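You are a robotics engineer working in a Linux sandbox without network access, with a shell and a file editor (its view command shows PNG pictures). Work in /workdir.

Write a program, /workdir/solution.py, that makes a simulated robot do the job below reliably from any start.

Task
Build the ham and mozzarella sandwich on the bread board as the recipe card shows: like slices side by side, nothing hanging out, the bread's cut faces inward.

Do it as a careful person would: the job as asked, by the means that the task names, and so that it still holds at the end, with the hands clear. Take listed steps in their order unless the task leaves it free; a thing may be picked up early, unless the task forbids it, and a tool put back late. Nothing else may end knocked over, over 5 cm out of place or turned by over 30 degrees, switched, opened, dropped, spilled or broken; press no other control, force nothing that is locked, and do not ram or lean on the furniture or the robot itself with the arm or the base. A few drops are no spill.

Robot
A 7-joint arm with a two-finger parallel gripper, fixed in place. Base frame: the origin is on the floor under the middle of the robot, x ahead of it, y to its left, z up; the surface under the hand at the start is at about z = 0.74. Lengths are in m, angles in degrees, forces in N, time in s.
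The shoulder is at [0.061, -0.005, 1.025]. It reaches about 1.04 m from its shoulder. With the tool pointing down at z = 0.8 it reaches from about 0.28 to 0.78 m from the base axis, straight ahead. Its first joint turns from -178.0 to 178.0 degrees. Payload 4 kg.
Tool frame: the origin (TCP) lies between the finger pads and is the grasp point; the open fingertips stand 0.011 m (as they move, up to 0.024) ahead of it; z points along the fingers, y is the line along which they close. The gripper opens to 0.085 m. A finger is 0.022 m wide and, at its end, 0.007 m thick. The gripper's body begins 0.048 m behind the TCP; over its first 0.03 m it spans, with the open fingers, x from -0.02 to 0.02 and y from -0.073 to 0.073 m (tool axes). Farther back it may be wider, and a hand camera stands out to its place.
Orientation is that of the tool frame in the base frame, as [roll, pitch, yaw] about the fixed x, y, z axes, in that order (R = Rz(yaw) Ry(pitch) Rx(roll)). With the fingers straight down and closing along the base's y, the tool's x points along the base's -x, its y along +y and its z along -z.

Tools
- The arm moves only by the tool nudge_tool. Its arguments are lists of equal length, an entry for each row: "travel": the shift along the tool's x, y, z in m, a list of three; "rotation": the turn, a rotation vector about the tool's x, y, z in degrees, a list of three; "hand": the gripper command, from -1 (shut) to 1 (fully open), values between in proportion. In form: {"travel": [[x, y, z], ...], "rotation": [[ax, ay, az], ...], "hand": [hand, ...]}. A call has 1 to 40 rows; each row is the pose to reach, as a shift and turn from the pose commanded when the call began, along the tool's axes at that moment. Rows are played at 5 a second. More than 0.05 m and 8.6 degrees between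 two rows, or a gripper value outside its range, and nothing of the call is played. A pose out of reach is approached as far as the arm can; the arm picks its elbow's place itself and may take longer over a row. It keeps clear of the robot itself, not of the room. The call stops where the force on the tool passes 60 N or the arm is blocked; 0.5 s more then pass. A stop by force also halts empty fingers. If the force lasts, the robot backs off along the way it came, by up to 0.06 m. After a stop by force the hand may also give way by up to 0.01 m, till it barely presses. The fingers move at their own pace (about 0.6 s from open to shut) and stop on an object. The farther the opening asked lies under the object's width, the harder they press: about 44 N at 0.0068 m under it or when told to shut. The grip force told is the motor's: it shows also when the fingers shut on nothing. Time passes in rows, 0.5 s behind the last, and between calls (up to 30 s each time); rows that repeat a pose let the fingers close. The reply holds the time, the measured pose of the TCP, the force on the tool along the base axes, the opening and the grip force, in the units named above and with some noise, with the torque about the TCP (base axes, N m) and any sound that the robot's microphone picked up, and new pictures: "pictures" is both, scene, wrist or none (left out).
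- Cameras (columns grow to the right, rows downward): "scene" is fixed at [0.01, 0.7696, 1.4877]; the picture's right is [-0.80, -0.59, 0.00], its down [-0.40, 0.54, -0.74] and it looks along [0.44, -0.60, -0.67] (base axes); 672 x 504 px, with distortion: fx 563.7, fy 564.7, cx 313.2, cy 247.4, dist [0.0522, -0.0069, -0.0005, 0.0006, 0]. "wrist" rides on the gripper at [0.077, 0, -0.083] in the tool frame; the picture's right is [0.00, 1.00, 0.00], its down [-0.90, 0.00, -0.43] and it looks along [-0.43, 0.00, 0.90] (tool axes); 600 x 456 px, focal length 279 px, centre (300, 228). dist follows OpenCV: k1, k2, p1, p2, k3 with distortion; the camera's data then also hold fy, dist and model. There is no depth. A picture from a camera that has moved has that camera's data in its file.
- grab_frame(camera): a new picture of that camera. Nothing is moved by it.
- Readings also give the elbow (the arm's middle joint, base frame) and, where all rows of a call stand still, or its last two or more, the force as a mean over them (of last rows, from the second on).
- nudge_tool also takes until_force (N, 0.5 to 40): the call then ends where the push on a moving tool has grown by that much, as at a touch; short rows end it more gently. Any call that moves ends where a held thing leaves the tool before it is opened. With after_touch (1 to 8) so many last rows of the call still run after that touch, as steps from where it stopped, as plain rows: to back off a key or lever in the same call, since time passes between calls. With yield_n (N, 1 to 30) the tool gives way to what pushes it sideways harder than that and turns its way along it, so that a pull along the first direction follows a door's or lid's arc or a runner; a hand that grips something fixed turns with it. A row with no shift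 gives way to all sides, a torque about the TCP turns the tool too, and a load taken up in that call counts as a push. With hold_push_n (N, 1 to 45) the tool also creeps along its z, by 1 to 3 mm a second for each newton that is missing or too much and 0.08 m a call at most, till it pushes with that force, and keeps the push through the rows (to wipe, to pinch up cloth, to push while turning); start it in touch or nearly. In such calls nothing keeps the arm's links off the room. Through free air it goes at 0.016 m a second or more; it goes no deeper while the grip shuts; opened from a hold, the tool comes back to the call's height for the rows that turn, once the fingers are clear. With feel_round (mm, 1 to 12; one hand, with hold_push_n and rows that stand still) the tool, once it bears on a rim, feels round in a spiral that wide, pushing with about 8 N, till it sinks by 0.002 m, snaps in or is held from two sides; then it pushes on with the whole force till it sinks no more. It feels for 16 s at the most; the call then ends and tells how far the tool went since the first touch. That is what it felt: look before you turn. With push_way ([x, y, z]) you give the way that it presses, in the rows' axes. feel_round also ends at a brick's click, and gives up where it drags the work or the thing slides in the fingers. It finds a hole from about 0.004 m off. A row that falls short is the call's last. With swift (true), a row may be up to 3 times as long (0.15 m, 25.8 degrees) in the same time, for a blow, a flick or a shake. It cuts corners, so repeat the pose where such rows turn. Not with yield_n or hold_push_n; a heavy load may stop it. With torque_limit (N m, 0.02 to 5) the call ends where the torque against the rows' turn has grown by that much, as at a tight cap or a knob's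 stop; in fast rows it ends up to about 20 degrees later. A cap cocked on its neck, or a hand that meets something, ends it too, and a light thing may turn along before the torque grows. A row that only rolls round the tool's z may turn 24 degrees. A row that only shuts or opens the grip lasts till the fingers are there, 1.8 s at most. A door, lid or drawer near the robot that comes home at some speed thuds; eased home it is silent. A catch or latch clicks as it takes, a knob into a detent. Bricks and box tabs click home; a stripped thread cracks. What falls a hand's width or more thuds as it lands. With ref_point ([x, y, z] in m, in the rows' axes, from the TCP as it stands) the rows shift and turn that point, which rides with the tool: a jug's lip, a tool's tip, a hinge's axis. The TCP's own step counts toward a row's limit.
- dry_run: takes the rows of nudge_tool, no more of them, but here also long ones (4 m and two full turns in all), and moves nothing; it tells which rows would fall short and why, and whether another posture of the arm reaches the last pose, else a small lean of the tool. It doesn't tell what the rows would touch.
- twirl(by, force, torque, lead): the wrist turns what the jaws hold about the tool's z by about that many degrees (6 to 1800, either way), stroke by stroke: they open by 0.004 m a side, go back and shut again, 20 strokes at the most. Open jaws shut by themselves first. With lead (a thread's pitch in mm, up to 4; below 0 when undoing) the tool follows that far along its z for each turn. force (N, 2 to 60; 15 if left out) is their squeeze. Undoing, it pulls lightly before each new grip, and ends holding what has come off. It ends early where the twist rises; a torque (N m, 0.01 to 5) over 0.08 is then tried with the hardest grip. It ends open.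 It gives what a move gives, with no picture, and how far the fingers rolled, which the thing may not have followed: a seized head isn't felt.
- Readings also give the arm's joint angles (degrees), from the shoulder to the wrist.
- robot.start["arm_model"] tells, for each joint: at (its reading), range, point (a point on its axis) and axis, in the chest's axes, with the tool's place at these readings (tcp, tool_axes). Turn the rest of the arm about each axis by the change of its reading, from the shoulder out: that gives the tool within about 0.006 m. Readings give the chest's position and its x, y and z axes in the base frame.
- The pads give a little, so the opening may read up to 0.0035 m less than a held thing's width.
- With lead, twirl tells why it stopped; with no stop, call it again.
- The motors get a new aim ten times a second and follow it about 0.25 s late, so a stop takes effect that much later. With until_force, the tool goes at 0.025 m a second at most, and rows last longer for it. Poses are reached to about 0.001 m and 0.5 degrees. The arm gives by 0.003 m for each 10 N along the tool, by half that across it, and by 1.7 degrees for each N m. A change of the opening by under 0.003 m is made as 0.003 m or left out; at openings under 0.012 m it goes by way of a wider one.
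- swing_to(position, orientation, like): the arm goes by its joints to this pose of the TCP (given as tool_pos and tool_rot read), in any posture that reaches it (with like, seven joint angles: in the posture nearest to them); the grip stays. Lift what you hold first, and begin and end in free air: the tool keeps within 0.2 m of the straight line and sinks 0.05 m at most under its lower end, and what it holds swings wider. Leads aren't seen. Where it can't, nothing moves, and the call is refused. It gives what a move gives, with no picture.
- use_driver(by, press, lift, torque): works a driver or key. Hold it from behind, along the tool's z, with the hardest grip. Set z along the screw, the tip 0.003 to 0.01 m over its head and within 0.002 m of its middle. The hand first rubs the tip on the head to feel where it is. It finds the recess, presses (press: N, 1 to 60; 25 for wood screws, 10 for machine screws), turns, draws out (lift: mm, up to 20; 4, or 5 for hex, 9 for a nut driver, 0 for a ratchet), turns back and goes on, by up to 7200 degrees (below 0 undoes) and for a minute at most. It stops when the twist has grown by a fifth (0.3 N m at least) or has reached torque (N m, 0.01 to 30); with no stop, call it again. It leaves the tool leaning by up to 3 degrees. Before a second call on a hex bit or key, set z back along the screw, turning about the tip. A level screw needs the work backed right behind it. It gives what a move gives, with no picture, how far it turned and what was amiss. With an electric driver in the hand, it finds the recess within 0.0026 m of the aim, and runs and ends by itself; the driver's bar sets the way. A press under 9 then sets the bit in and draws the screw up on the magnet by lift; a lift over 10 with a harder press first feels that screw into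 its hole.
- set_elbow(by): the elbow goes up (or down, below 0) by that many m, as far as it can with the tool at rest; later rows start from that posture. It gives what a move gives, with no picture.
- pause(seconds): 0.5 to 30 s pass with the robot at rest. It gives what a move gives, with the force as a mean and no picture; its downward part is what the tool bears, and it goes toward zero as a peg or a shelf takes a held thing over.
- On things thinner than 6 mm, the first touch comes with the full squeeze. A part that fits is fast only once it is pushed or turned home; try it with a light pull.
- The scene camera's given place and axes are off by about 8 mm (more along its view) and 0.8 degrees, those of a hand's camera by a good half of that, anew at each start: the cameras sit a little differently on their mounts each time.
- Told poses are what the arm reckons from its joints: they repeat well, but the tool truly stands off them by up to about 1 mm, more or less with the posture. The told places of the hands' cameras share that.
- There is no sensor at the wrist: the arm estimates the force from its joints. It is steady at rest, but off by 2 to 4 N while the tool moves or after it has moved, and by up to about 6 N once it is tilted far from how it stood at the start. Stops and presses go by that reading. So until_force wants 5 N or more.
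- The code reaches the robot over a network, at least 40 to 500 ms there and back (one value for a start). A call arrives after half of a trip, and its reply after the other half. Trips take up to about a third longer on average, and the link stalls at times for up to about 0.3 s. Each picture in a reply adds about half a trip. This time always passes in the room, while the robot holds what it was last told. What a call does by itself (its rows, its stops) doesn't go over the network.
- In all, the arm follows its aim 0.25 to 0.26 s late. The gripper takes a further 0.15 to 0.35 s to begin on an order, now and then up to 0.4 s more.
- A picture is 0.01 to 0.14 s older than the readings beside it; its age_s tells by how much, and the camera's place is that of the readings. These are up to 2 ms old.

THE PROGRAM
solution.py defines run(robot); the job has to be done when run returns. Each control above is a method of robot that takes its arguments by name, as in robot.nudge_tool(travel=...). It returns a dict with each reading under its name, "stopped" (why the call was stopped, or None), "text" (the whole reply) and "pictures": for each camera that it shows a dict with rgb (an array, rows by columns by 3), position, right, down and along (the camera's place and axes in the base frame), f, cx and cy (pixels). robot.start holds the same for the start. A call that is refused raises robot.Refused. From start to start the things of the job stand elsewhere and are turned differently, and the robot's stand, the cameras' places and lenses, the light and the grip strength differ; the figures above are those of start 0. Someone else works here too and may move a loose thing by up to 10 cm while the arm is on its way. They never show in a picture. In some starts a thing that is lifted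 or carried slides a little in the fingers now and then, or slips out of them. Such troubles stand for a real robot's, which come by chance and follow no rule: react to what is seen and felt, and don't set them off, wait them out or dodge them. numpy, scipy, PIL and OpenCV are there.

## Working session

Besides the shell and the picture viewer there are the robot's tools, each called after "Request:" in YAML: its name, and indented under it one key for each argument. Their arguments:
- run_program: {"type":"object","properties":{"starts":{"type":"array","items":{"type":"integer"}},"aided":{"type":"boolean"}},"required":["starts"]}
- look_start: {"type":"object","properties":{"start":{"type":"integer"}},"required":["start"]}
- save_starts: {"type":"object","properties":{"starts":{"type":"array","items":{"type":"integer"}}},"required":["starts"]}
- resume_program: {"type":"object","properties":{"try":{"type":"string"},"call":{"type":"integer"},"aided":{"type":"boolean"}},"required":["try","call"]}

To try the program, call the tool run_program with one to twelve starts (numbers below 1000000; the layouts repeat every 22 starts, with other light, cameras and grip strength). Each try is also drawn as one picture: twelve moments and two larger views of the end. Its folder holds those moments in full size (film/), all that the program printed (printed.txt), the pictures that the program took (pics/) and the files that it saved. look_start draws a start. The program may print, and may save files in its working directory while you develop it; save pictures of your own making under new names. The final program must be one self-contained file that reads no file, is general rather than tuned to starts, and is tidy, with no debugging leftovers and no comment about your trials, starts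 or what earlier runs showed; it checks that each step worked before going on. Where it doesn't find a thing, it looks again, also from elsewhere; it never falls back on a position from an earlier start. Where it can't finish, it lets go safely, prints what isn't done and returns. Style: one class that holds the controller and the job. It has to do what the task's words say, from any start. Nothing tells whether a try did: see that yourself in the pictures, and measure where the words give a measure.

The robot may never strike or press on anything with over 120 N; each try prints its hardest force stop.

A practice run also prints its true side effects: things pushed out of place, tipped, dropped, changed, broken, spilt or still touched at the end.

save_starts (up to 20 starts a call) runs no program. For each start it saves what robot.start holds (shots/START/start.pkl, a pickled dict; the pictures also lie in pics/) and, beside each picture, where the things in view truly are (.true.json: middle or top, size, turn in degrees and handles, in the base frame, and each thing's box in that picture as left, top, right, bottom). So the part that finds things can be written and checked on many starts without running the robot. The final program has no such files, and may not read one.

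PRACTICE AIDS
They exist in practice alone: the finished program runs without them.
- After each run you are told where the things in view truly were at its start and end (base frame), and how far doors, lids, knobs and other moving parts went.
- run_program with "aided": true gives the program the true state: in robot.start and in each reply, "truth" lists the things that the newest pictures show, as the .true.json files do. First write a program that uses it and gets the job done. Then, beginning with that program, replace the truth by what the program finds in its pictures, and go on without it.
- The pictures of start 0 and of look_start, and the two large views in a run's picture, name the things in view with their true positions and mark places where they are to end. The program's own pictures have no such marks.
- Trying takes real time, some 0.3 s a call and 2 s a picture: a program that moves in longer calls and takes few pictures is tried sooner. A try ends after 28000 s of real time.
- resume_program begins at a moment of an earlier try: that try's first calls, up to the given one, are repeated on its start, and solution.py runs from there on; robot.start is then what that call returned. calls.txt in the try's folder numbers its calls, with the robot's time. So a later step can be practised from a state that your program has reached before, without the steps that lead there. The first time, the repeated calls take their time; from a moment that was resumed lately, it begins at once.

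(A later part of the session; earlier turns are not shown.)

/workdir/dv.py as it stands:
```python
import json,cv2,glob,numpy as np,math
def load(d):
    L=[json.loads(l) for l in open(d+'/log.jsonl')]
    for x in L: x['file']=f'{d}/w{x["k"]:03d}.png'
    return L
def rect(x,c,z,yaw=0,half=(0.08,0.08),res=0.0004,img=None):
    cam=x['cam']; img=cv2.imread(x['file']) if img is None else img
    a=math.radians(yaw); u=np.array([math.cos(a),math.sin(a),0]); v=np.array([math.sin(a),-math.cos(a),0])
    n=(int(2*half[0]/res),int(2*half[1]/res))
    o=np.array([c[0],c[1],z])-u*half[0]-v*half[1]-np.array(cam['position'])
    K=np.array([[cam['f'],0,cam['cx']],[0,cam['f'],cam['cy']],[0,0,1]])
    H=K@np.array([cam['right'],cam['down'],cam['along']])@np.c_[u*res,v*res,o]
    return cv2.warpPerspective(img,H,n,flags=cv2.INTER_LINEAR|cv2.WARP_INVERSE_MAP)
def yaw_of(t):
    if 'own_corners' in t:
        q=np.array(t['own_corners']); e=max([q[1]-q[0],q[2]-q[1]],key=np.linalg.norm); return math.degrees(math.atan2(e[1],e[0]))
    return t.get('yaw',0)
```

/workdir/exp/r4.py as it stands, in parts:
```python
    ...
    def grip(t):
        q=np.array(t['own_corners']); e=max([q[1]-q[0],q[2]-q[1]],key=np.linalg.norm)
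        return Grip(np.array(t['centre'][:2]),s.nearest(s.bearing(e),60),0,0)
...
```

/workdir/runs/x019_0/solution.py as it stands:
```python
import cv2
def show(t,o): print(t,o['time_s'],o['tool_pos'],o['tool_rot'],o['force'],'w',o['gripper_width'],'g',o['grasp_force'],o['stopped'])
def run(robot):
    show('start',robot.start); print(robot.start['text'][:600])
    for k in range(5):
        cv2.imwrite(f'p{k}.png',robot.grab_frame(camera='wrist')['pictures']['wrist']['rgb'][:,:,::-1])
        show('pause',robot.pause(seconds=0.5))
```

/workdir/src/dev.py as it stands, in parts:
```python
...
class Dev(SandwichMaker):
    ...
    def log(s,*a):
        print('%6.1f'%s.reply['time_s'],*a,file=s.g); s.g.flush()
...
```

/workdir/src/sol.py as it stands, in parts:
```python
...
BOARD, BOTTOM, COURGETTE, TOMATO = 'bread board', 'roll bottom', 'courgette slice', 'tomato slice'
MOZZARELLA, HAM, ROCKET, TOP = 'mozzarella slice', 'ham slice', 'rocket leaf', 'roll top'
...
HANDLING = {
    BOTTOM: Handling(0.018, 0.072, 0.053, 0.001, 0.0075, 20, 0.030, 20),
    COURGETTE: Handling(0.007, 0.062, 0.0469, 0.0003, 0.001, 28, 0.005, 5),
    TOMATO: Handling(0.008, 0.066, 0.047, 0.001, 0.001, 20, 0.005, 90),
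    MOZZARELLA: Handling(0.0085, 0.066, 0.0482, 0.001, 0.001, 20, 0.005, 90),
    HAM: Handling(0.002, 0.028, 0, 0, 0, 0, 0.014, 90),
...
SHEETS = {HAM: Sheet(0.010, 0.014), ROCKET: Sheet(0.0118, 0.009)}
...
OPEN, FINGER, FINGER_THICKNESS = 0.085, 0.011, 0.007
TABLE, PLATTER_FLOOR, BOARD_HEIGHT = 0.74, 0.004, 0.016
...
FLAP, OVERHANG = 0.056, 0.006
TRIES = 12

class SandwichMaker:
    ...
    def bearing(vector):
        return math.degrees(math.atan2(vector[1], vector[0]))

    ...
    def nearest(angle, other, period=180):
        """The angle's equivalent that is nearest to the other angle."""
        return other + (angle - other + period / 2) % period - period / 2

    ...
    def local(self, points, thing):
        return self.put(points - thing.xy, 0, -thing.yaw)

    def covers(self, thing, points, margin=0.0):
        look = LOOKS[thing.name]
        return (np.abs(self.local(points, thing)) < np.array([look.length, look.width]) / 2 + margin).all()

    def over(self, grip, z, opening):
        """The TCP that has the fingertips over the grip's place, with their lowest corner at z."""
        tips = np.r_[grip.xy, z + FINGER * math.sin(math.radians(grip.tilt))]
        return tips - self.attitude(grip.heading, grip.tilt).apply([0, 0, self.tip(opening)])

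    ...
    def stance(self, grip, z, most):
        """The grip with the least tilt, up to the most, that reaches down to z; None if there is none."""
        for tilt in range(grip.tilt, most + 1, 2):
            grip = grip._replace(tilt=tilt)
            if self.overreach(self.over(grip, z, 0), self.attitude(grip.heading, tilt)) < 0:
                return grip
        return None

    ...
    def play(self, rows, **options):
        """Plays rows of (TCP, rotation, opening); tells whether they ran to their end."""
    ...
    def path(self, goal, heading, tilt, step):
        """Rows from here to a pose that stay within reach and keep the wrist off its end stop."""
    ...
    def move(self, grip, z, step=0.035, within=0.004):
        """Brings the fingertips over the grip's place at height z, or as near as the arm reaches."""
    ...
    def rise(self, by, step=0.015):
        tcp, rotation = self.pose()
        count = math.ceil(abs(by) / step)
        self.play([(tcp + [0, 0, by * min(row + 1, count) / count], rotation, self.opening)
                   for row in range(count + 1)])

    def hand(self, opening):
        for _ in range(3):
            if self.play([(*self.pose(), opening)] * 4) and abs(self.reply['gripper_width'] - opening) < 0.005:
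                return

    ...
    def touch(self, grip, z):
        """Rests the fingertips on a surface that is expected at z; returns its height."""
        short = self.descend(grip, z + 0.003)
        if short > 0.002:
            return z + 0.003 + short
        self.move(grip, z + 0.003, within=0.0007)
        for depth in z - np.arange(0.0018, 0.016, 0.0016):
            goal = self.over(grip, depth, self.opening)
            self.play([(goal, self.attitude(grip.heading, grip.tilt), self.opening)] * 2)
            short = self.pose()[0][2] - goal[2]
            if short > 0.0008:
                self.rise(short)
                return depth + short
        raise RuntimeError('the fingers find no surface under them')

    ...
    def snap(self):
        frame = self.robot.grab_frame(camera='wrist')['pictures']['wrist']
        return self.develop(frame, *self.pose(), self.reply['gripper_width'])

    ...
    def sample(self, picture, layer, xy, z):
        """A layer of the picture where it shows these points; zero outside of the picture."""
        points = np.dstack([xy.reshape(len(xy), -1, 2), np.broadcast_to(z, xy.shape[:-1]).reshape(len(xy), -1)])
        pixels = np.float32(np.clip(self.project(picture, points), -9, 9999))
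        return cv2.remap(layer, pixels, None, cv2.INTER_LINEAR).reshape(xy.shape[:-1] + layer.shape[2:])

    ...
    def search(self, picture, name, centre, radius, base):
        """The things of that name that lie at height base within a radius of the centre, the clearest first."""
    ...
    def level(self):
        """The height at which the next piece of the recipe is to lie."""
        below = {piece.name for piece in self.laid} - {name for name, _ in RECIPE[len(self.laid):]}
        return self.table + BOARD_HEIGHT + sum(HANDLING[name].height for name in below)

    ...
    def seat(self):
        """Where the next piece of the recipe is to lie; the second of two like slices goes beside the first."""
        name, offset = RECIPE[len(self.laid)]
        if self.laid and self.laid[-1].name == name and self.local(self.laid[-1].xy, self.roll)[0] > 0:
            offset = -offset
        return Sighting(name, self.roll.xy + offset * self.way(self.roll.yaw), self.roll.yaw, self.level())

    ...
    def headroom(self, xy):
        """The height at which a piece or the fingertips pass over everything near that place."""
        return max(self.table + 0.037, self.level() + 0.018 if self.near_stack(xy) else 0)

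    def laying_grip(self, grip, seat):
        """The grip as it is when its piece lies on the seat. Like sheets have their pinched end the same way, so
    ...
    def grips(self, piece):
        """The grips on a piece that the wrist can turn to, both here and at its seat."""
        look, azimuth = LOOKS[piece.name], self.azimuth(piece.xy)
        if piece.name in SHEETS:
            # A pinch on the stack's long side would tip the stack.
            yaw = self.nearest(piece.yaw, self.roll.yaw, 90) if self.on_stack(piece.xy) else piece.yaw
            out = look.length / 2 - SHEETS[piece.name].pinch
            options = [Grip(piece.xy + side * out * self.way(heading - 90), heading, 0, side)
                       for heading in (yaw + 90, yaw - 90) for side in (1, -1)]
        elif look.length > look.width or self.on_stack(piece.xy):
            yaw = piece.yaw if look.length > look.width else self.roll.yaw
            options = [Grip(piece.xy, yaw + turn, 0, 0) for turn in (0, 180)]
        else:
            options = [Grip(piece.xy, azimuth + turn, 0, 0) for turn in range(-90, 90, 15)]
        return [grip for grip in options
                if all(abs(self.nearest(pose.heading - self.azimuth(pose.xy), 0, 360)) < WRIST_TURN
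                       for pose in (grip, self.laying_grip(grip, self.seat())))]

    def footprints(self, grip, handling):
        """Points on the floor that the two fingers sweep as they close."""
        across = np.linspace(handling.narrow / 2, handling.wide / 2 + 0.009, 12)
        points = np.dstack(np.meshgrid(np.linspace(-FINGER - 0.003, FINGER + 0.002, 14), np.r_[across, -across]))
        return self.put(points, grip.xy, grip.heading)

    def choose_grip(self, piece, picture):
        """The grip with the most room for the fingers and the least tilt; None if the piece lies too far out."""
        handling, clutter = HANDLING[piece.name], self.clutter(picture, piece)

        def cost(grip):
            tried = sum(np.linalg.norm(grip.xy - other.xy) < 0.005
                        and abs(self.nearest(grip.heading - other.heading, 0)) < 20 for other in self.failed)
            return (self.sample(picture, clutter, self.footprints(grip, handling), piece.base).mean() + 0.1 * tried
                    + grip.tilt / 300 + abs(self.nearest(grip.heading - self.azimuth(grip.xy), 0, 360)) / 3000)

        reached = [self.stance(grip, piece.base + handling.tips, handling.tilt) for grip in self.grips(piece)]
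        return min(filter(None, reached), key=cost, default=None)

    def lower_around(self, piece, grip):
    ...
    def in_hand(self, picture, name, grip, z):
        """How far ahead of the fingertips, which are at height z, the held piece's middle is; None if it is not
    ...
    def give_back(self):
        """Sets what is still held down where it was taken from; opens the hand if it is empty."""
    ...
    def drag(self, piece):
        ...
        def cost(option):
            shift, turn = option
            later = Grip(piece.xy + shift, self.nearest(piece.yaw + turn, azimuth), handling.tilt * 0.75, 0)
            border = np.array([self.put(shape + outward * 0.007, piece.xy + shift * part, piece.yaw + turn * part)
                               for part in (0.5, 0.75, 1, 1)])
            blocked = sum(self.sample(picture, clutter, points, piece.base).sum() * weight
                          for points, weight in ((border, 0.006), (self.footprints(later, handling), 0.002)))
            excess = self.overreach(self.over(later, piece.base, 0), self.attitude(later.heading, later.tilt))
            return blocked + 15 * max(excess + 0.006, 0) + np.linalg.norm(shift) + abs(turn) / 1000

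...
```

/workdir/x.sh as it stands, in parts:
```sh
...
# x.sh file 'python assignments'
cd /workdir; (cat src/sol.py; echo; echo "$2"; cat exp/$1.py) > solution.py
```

View /workdir/my/a.png

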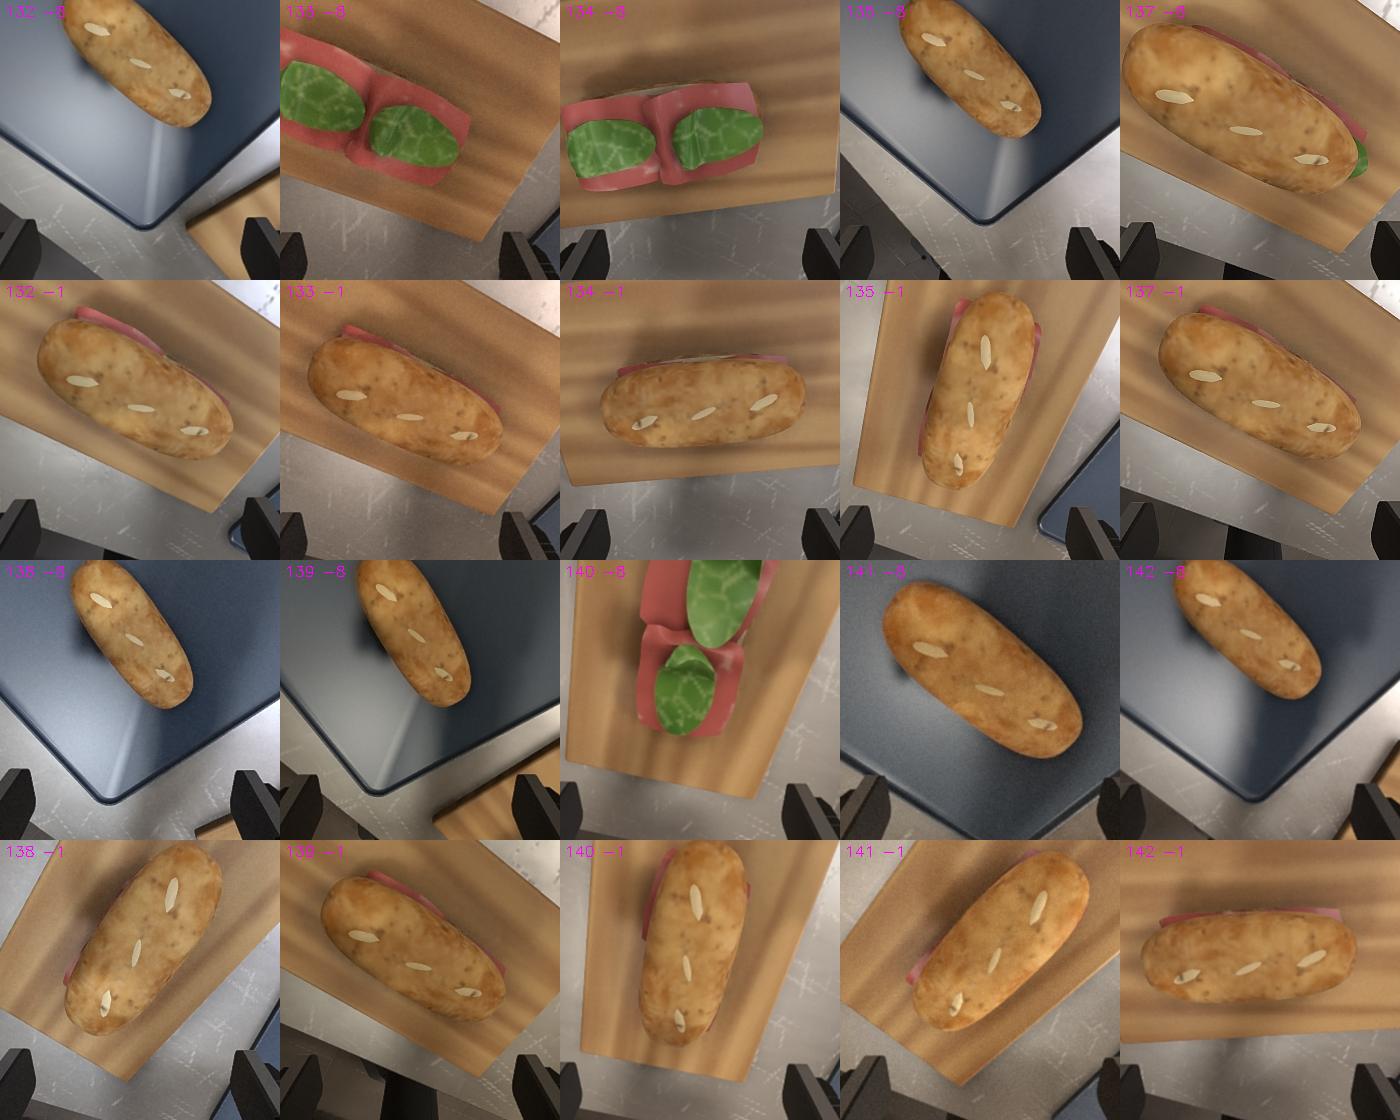

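```bash
cd /workdir && python3 - <<'E'
import glob,re,collections
for want in ('roll top','courgette'):
  print(want)
  for f in sorted(glob.glob('runs/0[3-5]*_start*/dev.txt')):
    if f[5:8]<'035': continue
    L=open(f).read().split('\n'); name=None; out=[]
    for i,l in enumerate(L):
        m=re.search(r'pic \d+ (\S*) (.*)',l)
        if m: name=m.group(2)
        if not name or not name.startswith(want): continue
        if ' squeeze ' in l and 'close_on' in L[i+1]: out.append('| sq %.1f w %.1f'%(float(l.split()[2]),float(l.split()[4])*1e3))
        if ' in_hand ' in l:
            p=l.split(); out.append('[%s g%s]'%('LOST' if p[2]=='None' else 'ok',p[6]))
        if 'STOP' in l and 'left' in l: out.append('S:'+l.split()[2].split('<')[0][:2]+l.split()[2].split('<')[1][:2])
    if out and (want=='roll top' or f[5:8]>='043'): print(f[5:8],f[14:-8],*out)
E
```

```text
roll top
035 13 | sq 2.1 w 52.9 [ok g1.6] [ok g1.9]
035 15 | sq 2.2 w 52.8 [ok g2.0] [ok g2.0]
035 17 | sq 1.9 w 53.1 [ok g1.8] S:moca [LOST g0.0] | sq 1.7 w 53.1 [ok g1.3] [ok g1.9]
035 18 | sq 2.5 w 52.9 [ok g1.8] [ok g2.1]
035 20 | sq 3.1 w 51.2 [ok g2.8] [ok g2.7]
035 21 | sq 2.1 w 52.8 [ok g1.3] [ok g1.4]
035 6 | sq 2.2 w 52.9 [ok g1.9] [ok g1.9]
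041 1 | sq 1.9 w 53.2 S:moca [LOST g0.0] | sq 2.4 w 52.0 [ok g2.3] [ok g1.8]
041 12 | sq 1.8 w 52.8 [ok g1.1] [ok g2.4]
041 15 | sq 1.9 w 52.8 [ok g1.8] S:moca [LOST g0.1] | sq 1.9 w 52.8 [ok g1.7] [ok g1.2]
041 18 | sq 2.1 w 52.4 [ok g2.3] [ok g2.0]
041 19 | sq 2.0 w 53.1 S:moca [LOST g0.0] | sq 2.6 w 52.5 [ok g2.4] [ok g2.6]
041 4 | sq 2.2 w 52.8 [ok g1.3] [ok g1.5]
043 100 | sq 2.2 w 52.7 [ok g2.3] [ok g2.4]
043 101 | sq 2.1 w 52.7 [ok g2.1] [ok g2.1]
043 105 | sq 3.1 w 50.8 [ok g3.2] [ok g3.1]
043 107 S:hacl | sq 1.5 w 53.1 [ok g1.5] [ok g1.4]
043 109 | sq 1.8 w 53.2 [ok g1.8] [ok g1.8]
046 100 | sq 3.0 w 51.7 [ok g2.1] [ok g2.8]
046 101 | sq 2.0 w 53.0 [ok g2.1] [ok g1.5]
046 104 | sq 2.0 w 52.7 [ok g2.0] [ok g1.9]
046 105 | sq 3.8 w 50.5 [ok g3.9] [ok g4.4]
046 6 | sq 1.9 w 53.2 [ok g2.1] [ok g1.6]
050 109 | sq 2.0 w 53.2 [ok g1.5] [ok g1.3]
051 110 | sq 3.6 w 50.9 [ok g3.2] [ok g2.8]
051 111 | sq 1.8 w 53.1 [ok g1.2] [ok g1.7]
051 112 | sq 3.5 w 50.8 [ok g3.4] S:moca [LOST g0.1] | sq 3.2 w 50.3 [ok g3.2] [ok g3.6]
051 113 S:hacl | sq 1.3 w 52.4 [ok g1.5] [ok g0.9]
051 114 S:hacl | sq 2.5 w 51.9 [ok g2.7] [ok g2.9]
051 115 | sq 2.1 w 53.2 [ok g1.7] [ok g2.2]
051 116 S:hacl | sq 0.5 w 52.5 [ok g1.0] [ok g0.9]
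051 117 | sq 2.0 w 53.2 [ok g1.9] S:moca [LOST g0.1] | sq 2.6 w 53.2 [ok g2.3] [ok g2.2]
courgette
043 100 | sq 0.9 w 47.2 [ok g0.9] [ok g0.9]
043 101 | sq 0.9 w 47.6 [ok g1.1] [ok g1.0]
043 104 | sq 0.6 w 47.7 [ok g0.9] [ok g1.3]
043 105 | sq 0.8 w 47.5 [ok g0.8] [ok g1.3]
043 107 | sq 0.7 w 47.7 [ok g1.1] [ok g1.0]
043 109 | sq 0.9 w 47.7 [ok g1.2] [ok g1.3]
046 100 | sq 0.7 w 47.5 [ok g0.8] [ok g0.5]
046 101 | sq 0.9 w 47.6 [ok g0.7] [ok g0.7]
046 104 | sq 1.1 w 47.7 [ok g0.6] [ok g1.0]
046 105 | sq 1.0 w 47.5 [ok g1.0] [ok g1.2]
046 109 | sq 1.0 w 47.7 [ok g0.9] [ok g0.8]
046 6 | sq 0.9 w 47.6 [ok g1.1] [ok g0.8]
051 110 | sq 1.1 w 47.3 [ok g1.1] [ok g1.2]
051 111 | sq 1.2 w 47.6 [ok g0.7] [ok g0.9]
051 112 | sq 1.1 w 47.9 [ok g0.7] [ok g0.9]
051 113 | sq 0.8 w 47.6 [ok g0.6] [ok g1.1]
051 114 | sq 0.9 w 47.5 [ok g1.0] [ok g1.0]
051 115 | sq 0.7 w 47.5 [ok g1.2] [ok g0.7]
051 116 | sq 1.0 w 47.3 [ok g0.7] [ok g1.2]
051 117 | sq 0.6 w 47.5 [ok g0.7] [ok g1.1]
```

```bash
cd /workdir && python3 - <<'E'
import glob,re,collections,json
from dv import load
for d in sorted(glob.glob('runs/0[3-5]*_start*')):
    if d[5:8]<'035' or not glob.glob(d+'/dev.txt'): continue
    L=open(d+'/dev.txt').read().split('\n'); name=None; out=[]; t0=0
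    for i,l in enumerate(L):
        m=re.search(r'pic \d+ (\S*) (.*)',l)
        if m: name=m.group(2)
        if not name or not name.startswith('roll top'): continue
        if 'close_on True' in l: t0=float(l.split()[0]); out.append('|')
        if ' touch ' in l: out.append('fl%.1f'%((float(l.split()[2])-.744)*1e3))
        if ' in_hand ' in l:
            p=l.split(); z=float(p[8]); m=re.search(r'true-\[\s*(\S+)\s+(\S+)\s*\] yaw \S+ z (\S+) tilt (\S+)',l)
            if m and p[2]!='None': out.append('[t%.0f x%.0f dz%.1f tilt%s]'%(float(p[0])-t0,float(m.group(1)),(float(m.group(3))-z)*1e3,m.group(4)))
            else: out.append(p[2])
        if 'STOP' in l and 'left' in l and 'carry' in l: out.append('S t%.1f'%(float(l.split()[0])-t0))
    if out: print(d[5:8],d[14:],*out)
E
for s in 035_start17 041_start15 051_start112 051_start117; do echo $s; grep -B7 -A1 "STOP move<carry" runs/$s/dev.txt | tail -9 | cut -c1-210; done
```

```text
035 13 fl-0.1 | [t2 x0 dz8.8 tilt1] [t11 x-0 dz10.3 tilt1]
035 15 fl0.0 | [t2 x-0 dz9.7 tilt1] [t8 x0 dz10.2 tilt0]
035 17 fl21.2 fl0.1 | [t2 x1 dz11.5 tilt1] S t3.1 None fl0.0 | [t2 x0 dz9.5 tilt0] [t9 x-0 dz9.0 tilt0]
035 18 fl0.0 | [t1 x0 dz9.7 tilt1] [t9 x0 dz10.2 tilt1]
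035 20 fl22.3 fl-0.2 | [t2 x1 dz9.6 tilt0] [t12 x1 dz11.1 tilt1]
035 21 fl0.0 | [t1 x2 dz11.1 tilt0] [t8 x0 dz10.6 tilt0]
035 6 fl21.4 fl-0.3 | [t1 x0 dz11.7 tilt1] [t10 x2 dz11.2 tilt0]
041 1 fl-1.1 | S t1.7 None fl-0.8 | [t2 x-0 dz11.2 tilt0] [t9 x-0 dz11.7 tilt0]
041 12 fl0.5 | [t2 x-0 dz10.1 tilt0] [t12 x-0 dz10.6 tilt0]
041 15 fl0.1 | [t1 x-2 dz10.5 tilt0] S t4.4 None fl5.9 | [t1 x4 dz9.5 tilt4] [t7 x5 dz9.0 tilt4]
041 18 fl0.3 | [t2 x-1 dz9.5 tilt1] [t10 x-1 dz9.0 tilt0]
041 19 fl21.3 fl-0.1 | S t1.9 None fl0.1 | [t1 x-1 dz10.6 tilt0] [t8 x-1 dz11.1 tilt0]
041 4 fl24.6 fl21.6 fl0.1 | [t2 x-0 dz9.1 tilt0] [t8 x-0 dz9.6 tilt0]
043 100 fl0.1 | [t2 x-0 dz9.5 tilt0] [t12 x-0 dz10.0 tilt0]
043 101 fl0.3 | [t1 x2 dz10.4 tilt1] [t10 x2 dz9.9 tilt0]
043 105 fl21.2 fl0.3 | [t1 x2 dz8.5 tilt1] [t9 x1 dz10.0 tilt0]
043 107 fl22.4 fl-0.1 | [t1 x0 dz10.5 tilt0] [t7 x1 dz9.0 tilt0]
043 109 fl-0.1 | [t2 x-2 dz10.6 tilt0] [t8 x-3 dz11.1 tilt0]
046 100 fl0.3 | [t2 x-2 dz10.7 tilt0] [t10 x-2 dz11.2 tilt0]
046 101 fl0.3 | [t1 x1 dz10.5 tilt1] [t10 x2 dz10.0 tilt0]
046 104 fl0.1 | [t1 x-0 dz9.7 tilt0] [t10 x1 dz10.2 tilt0]
046 105 fl24.5 fl0.2 | [t1 x1 dz11.2 tilt0] [t10 x1 dz11.7 tilt0]
046 6 fl21.1 fl-0.3 | [t1 x-0 dz11.7 tilt0] [t8 x2 dz12.2 tilt0]
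050 109 fl0.0 | [t2 x-1 dz9.5 tilt0] [t8 x-1 dz10.0 tilt0]
051 110 fl21.6 fl0.4 | [t2 x-2 dz9.3 tilt0] [t8 x-1 dz10.8 tilt0]
051 111 fl0.6 | [t1 x0 dz9.2 tilt1] [t8 x0 dz10.7 tilt0]
051 112 fl0.1 | [t2 x-1 dz9.5 tilt1] S t6.3 None fl-0.4 | [t2 x6 dz15.5 tilt14] [t8 x7 dz17.0 tilt13]
051 113 fl20.1 fl-1.5 | [t1 x1 dz12.5 tilt0] [t9 x-0 dz12.0 tilt0]
051 114 fl23.8 fl22.1 fl0.0 | [t2 x-0 dz10.8 tilt0] [t9 x-1 dz10.3 tilt1]
051 115 fl21.5 fl-0.1 | [t2 x1 dz11.4 tilt0] [t8 x1 dz11.9 tilt0]
051 116 fl22.7 fl0.1 | [t2 x-0 dz10.4 tilt0] [t15 x0 dz9.9 tilt1]
051 117 fl22.8 fl-0.1 | [t2 x2 dz10.8 tilt0] S t3.2 None fl0.1 | [t2 x3 dz12.8 tilt3] [t7 x3 dz13.3 tilt3]
035_start17
 486.2    > hand<close_on<advance 4 miss [0.1 0.1 0.3] F 1.3 cmd 52.0 w 53.1 g 2.0
 488.5 squeeze 1.9333 w 0.0531 g 1.7 F 1.5
 488.5 close_on True w 0.0531 g 1.7 F 1.5
 490.0    > move<carry<advance 4 miss [-0.1 -0.  -0.5] F -0.3 cmd 52.0 w 53.1 g 1.8
 490.0   pic 79 carry<advance<run roll top
 490.0 in_hand 0 w 0.0531 g 1.8 z 0.7785 true-[ 0.8 -0.4] yaw -1 z 0.790 tilt 1
 491.6    > move<carry<advance 13 miss [ 9.4 69.9 -0.2] F 0.4 cmd 52.0 w 52.0 g 0.0
 491.6   STOP move<carry<advance stopped in row 5: the held thing left the tool; the commanded pose is  [0.5479, 0.4684, 0.7986] [0.7, -0.2, 0.4] 0.052 0.0
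 494.1    > move<carry<advance 9 miss [ 0.4 -0.2 -0.3] F 1.4 cmd 52.0 w 52.0 g 0.1
041_start15
 503.1    > hand<close_on<advance 4 miss [0.1 0.  0.2] F -0.1 cmd 52.0 w 52.8 g 2.0
 505.5 squeeze 1.8667 w 0.0528 g 1.9 F 0.1
 505.5 close_on True w 0.0528 g 1.9 F 0.1
 506.9    > move<carry<advance 4 miss [-0.3  0.2 -0.3] F 0.1 cmd 52.0 w 52.8 g 1.8
 506.9   pic 77 carry<advance<run roll top
 506.9 in_hand 0 w 0.0528 g 1.8 z 0.7785 true-[-1.5  0.2] yaw -1 z 0.789 tilt 0
 509.9    > move<carry<advance 13 miss [ 4.2 40.   1.1] F 0.2 cmd 52.0 w 52.2 g 0.1
 509.9   STOP move<carry<advance stopped in row 10: the held thing left the tool; the commanded pose is [0.5448, 0.327, 0.7999] [-0.2, 0.0, 0.2] 0.0522 0.1
 511.4    > move<carry<advance 4 miss [-0.1 -0.4  0.2] F -0.2 cmd 52.0 w 52.2 g 0.1
051_start112
 521.4    > hand<close_on<advance 4 miss [0.1 0.1 0.8] F 3.4 cmd 52.0 w 50.8 g 3.2
 523.9 squeeze 3.5333 w 0.0508 g 3.5 F 3.8
 523.9 close_on True w 0.0508 g 3.5 F 3.8
 525.5    > move<carry<advance 4 miss [-0.1 -0.1 -0.6] F 0.2 cmd 52.0 w 50.3 g 3.4
 525.5   pic 77 carry<advance<run roll top
 525.5 in_hand 0 w 0.0503 g 3.4 z 0.7785 true-[-0.9 -1. ] yaw -0 z 0.788 tilt 1
 530.2    > move<carry<advance 22 miss [-8.  39.9 -0.8] F 1.9 cmd 52.0 w 53.2 g 0.0
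 530.2   STOP move<carry<advance stopped in row 17: the held thing left the tool; the commanded pose is [0.4898, 0.3789, 0.798] [1.2, 0.8, 1.9] 0.0532 0.0
 532.2    > move<carry<advance 6 miss [ 0.3 -0.4 -0.3] F 1.9 cmd 52.0 w 53.2 g 0.0
051_start117
 513.0    > hand<close_on<advance 4 miss [0.2 0.2 0.5] F 1.2 cmd 52.0 w 53.2 g 2.2
 515.4 squeeze 1.9667 w 0.0532 g 2.3 F 1.9
 515.4 close_on True w 0.0532 g 2.3 F 1.9
 516.9    > move<carry<advance 4 miss [ 0.  -0.2 -0.5] F -1.8 cmd 52.0 w 53.2 g 1.9
 516.9   pic 79 carry<advance<run roll top
 516.9 in_hand 0 w 0.0532 g 1.9 z 0.7782 true-[ 1.5 -0.4] yaw -1 z 0.789 tilt 0
 518.6    > move<carry<advance 6 miss [-10.1  46.6   0.2] F -0.9 cmd 52.0 w 52.5 g 0.2
 518.6   STOP move<carry<advance stopped in row 4: the held thing left the tool; the commanded pose is  [0.5375, 0.4493, 0.7987] [-1.6, 2.0, -0.9] 0.0525 0.2
 519.9    > move<carry<advance 3 miss [-0.4 -0.7  0.2] F -0.7 cmd 52.0 w 52.5 g 0.1
```

```bash
cd /workdir && python3 - <<'E'
p='src/sol.py'; s=open(p).read()
def rep(a,b):
    global s
    assert s.count(a)==1,(a,s.count(a)); s=s.replace(a,b)
rep("np.array([look.length, look.width]) / 2 + margin).all()","np.array([look.length, look.width]) / 2 + margin).all(-1)")
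rep("np.arange(0.0018, 0.016, 0.0016)","np.arange(0.0018, 0.03, 0.0016)")
rep("TRIES = 12","TRIES = 16")
rep('''    def choose_grip(self, piece, picture):
        """The grip with the most room for the fingers and the least tilt; None if the piece lies too far out."""
''','''    def walls(self, piece, points):
        """At which of these points the board or the stack stands higher than what the piece lies on."""
        return (self.covers(self.board, points, 0.002) & (piece.base < self.table + BOARD_HEIGHT - 0.003)
                | self.covers(self.roll, points, 0.012) & (piece.base < self.level() - 0.003))

    def choose_grip(self, piece, picture):
        """The grip with the most room for the fingers and the least tilt; None if it is too far out or hemmed in."""
''')
rep('''        reached = [self.stance(grip, piece.base + handling.tips, handling.tilt) for grip in self.grips(piece)]
''','''        reached = [self.stance(grip, piece.base + handling.tips, handling.tilt) for grip in self.grips(piece)
                   if not self.walls(piece, self.footprints(grip, handling)).any()]
''')
rep('''            blocked = sum(self.sample(picture, clutter, points, piece.base).sum() * weight
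''','''            blocked = sum(weight * np.sum(self.sample(picture, clutter, points, piece.base)
                                          + 2 * self.walls(piece, points))
''')
rep('''        if piece.name in SHEETS:
            self.play(self.path(self.over(goal, top, self.opening), goal.heading, goal.tilt, 0.004), hold_push_n=4)
        else:
            self.move(goal, top - 0.0005, step=0.006)
''','''        if piece.name in SHEETS or top > piece.base + handling.height + 0.002:
            # A sheet needs a firm press, and a piece that leans on something sinks as it comes off.
            self.play(self.path(self.over(goal, top, self.opening), goal.heading, goal.tilt, 0.003), hold_push_n=4)
        else:
            self.move(goal, top - 0.0005, step=0.006)
''')
open(p,'w').write(s)
E
cat > exp/dp.py <<'E'

RECIPE = ((BOTTOM, 0), (COURGETTE, 0), (TOMATO, 0.029), (TOMATO, 0.029), (MOZZARELLA, 0.029), (MOZZARELLA, 0.029), (TOP, 0))
DROPS = globals().get('DROPS', [1, 2, 1, 1, 1, 1, 3])
class Drop(Dev):
    def __init__(s, robot):
        super().__init__(robot); s.done=Counter(); s.home={}; s.rng=None; s.note=None
    def edge(s, xy):
        q=np.abs(s.local(xy,s.board))-[0.14,0.09]
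        return np.linalg.norm(np.maximum(q,0))+min(q.max(),0)
    def result(s, word):
        if s.note: s.log('RESULT',word,s.note,'tries',s.tries[len(s.laid)],'took %.0f'%(s.reply['time_s']-s.t0)); s.note=None
    def accept(s,p,pic):
        s.result('laid'); super().accept(p,pic)
    def carry(s, piece, grip, floor):
        n=len(s.laid); name=piece.name
        if s.rng is None: s.rng=np.random.default_rng(int(s.board.xy[0]*1e7)%100000)
        if s.done[n]>=DROPS[n]: return super().carry(piece,grip,floor)
        lift=HANDLING[name].tips; s.holding=(name,grip,floor)
        low,high=s.headroom(grip.xy)+lift,s.headroom(s.roll.xy)+lift
        s.move(grip,low,step=0.015)
        if s.in_hand(s.snap(),name,grip,low) is None:
            s.failed.append(grip); s.give_back(); return
        s.result('held'); s.done[n]+=1; s.home.setdefault(n,grip)
        r=s.rng; u=r.random(); want=r.uniform(-.012,.028) if u<.5 else r.uniform(.028,.11) if u<.8 else r.uniform(-.04,-.012)
        way=s.way(s.bearing(s.home[n].xy-s.roll.xy)+r.uniform(-15,15))
        ds=np.arange(.04,.4,.001); d=ds[np.argmin([abs(s.edge(s.roll.xy+k*way)-want) for k in ds])]
        xy=s.roll.xy+d*way; goal=s.laying_grip(s.home[n],s.seat())
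        part=1 if d<.17 else np.clip(1-(d-.17)/(np.linalg.norm(s.home[n].xy-s.roll.xy)-.17),0,1)
        at=grip._replace(xy=xy,heading=s.home[n].heading+part*s.nearest(goal.heading-s.home[n].heading,0,360))
        z=high if d<.165 else s.table+.037+lift
        s.move(grip,max(low,high),step=.03); s.move(at,max(low,high),step=.03); s.move(at,z,step=.015)
        s.hand(HANDLING[name].wide); s.holding=None; s.rise(.03,.03); s.hand(OPEN)
        s.note='%s edge %.0f turn %.0f'%(name,want*1e3,s.nearest(at.heading-s.board.yaw,0)); s.t0=s.reply['time_s']
        s.log('DROP',s.note)
        s.tries[n]=1
        if r.random()<.8: s.spots[name].insert(0,xy-.03*way)
    def withdraw(s):
        s.result('FAILED'); super().withdraw()
def run(robot):
    Drop(robot).run()
E
(cat src/sol.py; echo; cat src/dev.py; cat exp/dp.py) > solution.py; python3 -c "import solution"
```

```text
(no output)
```

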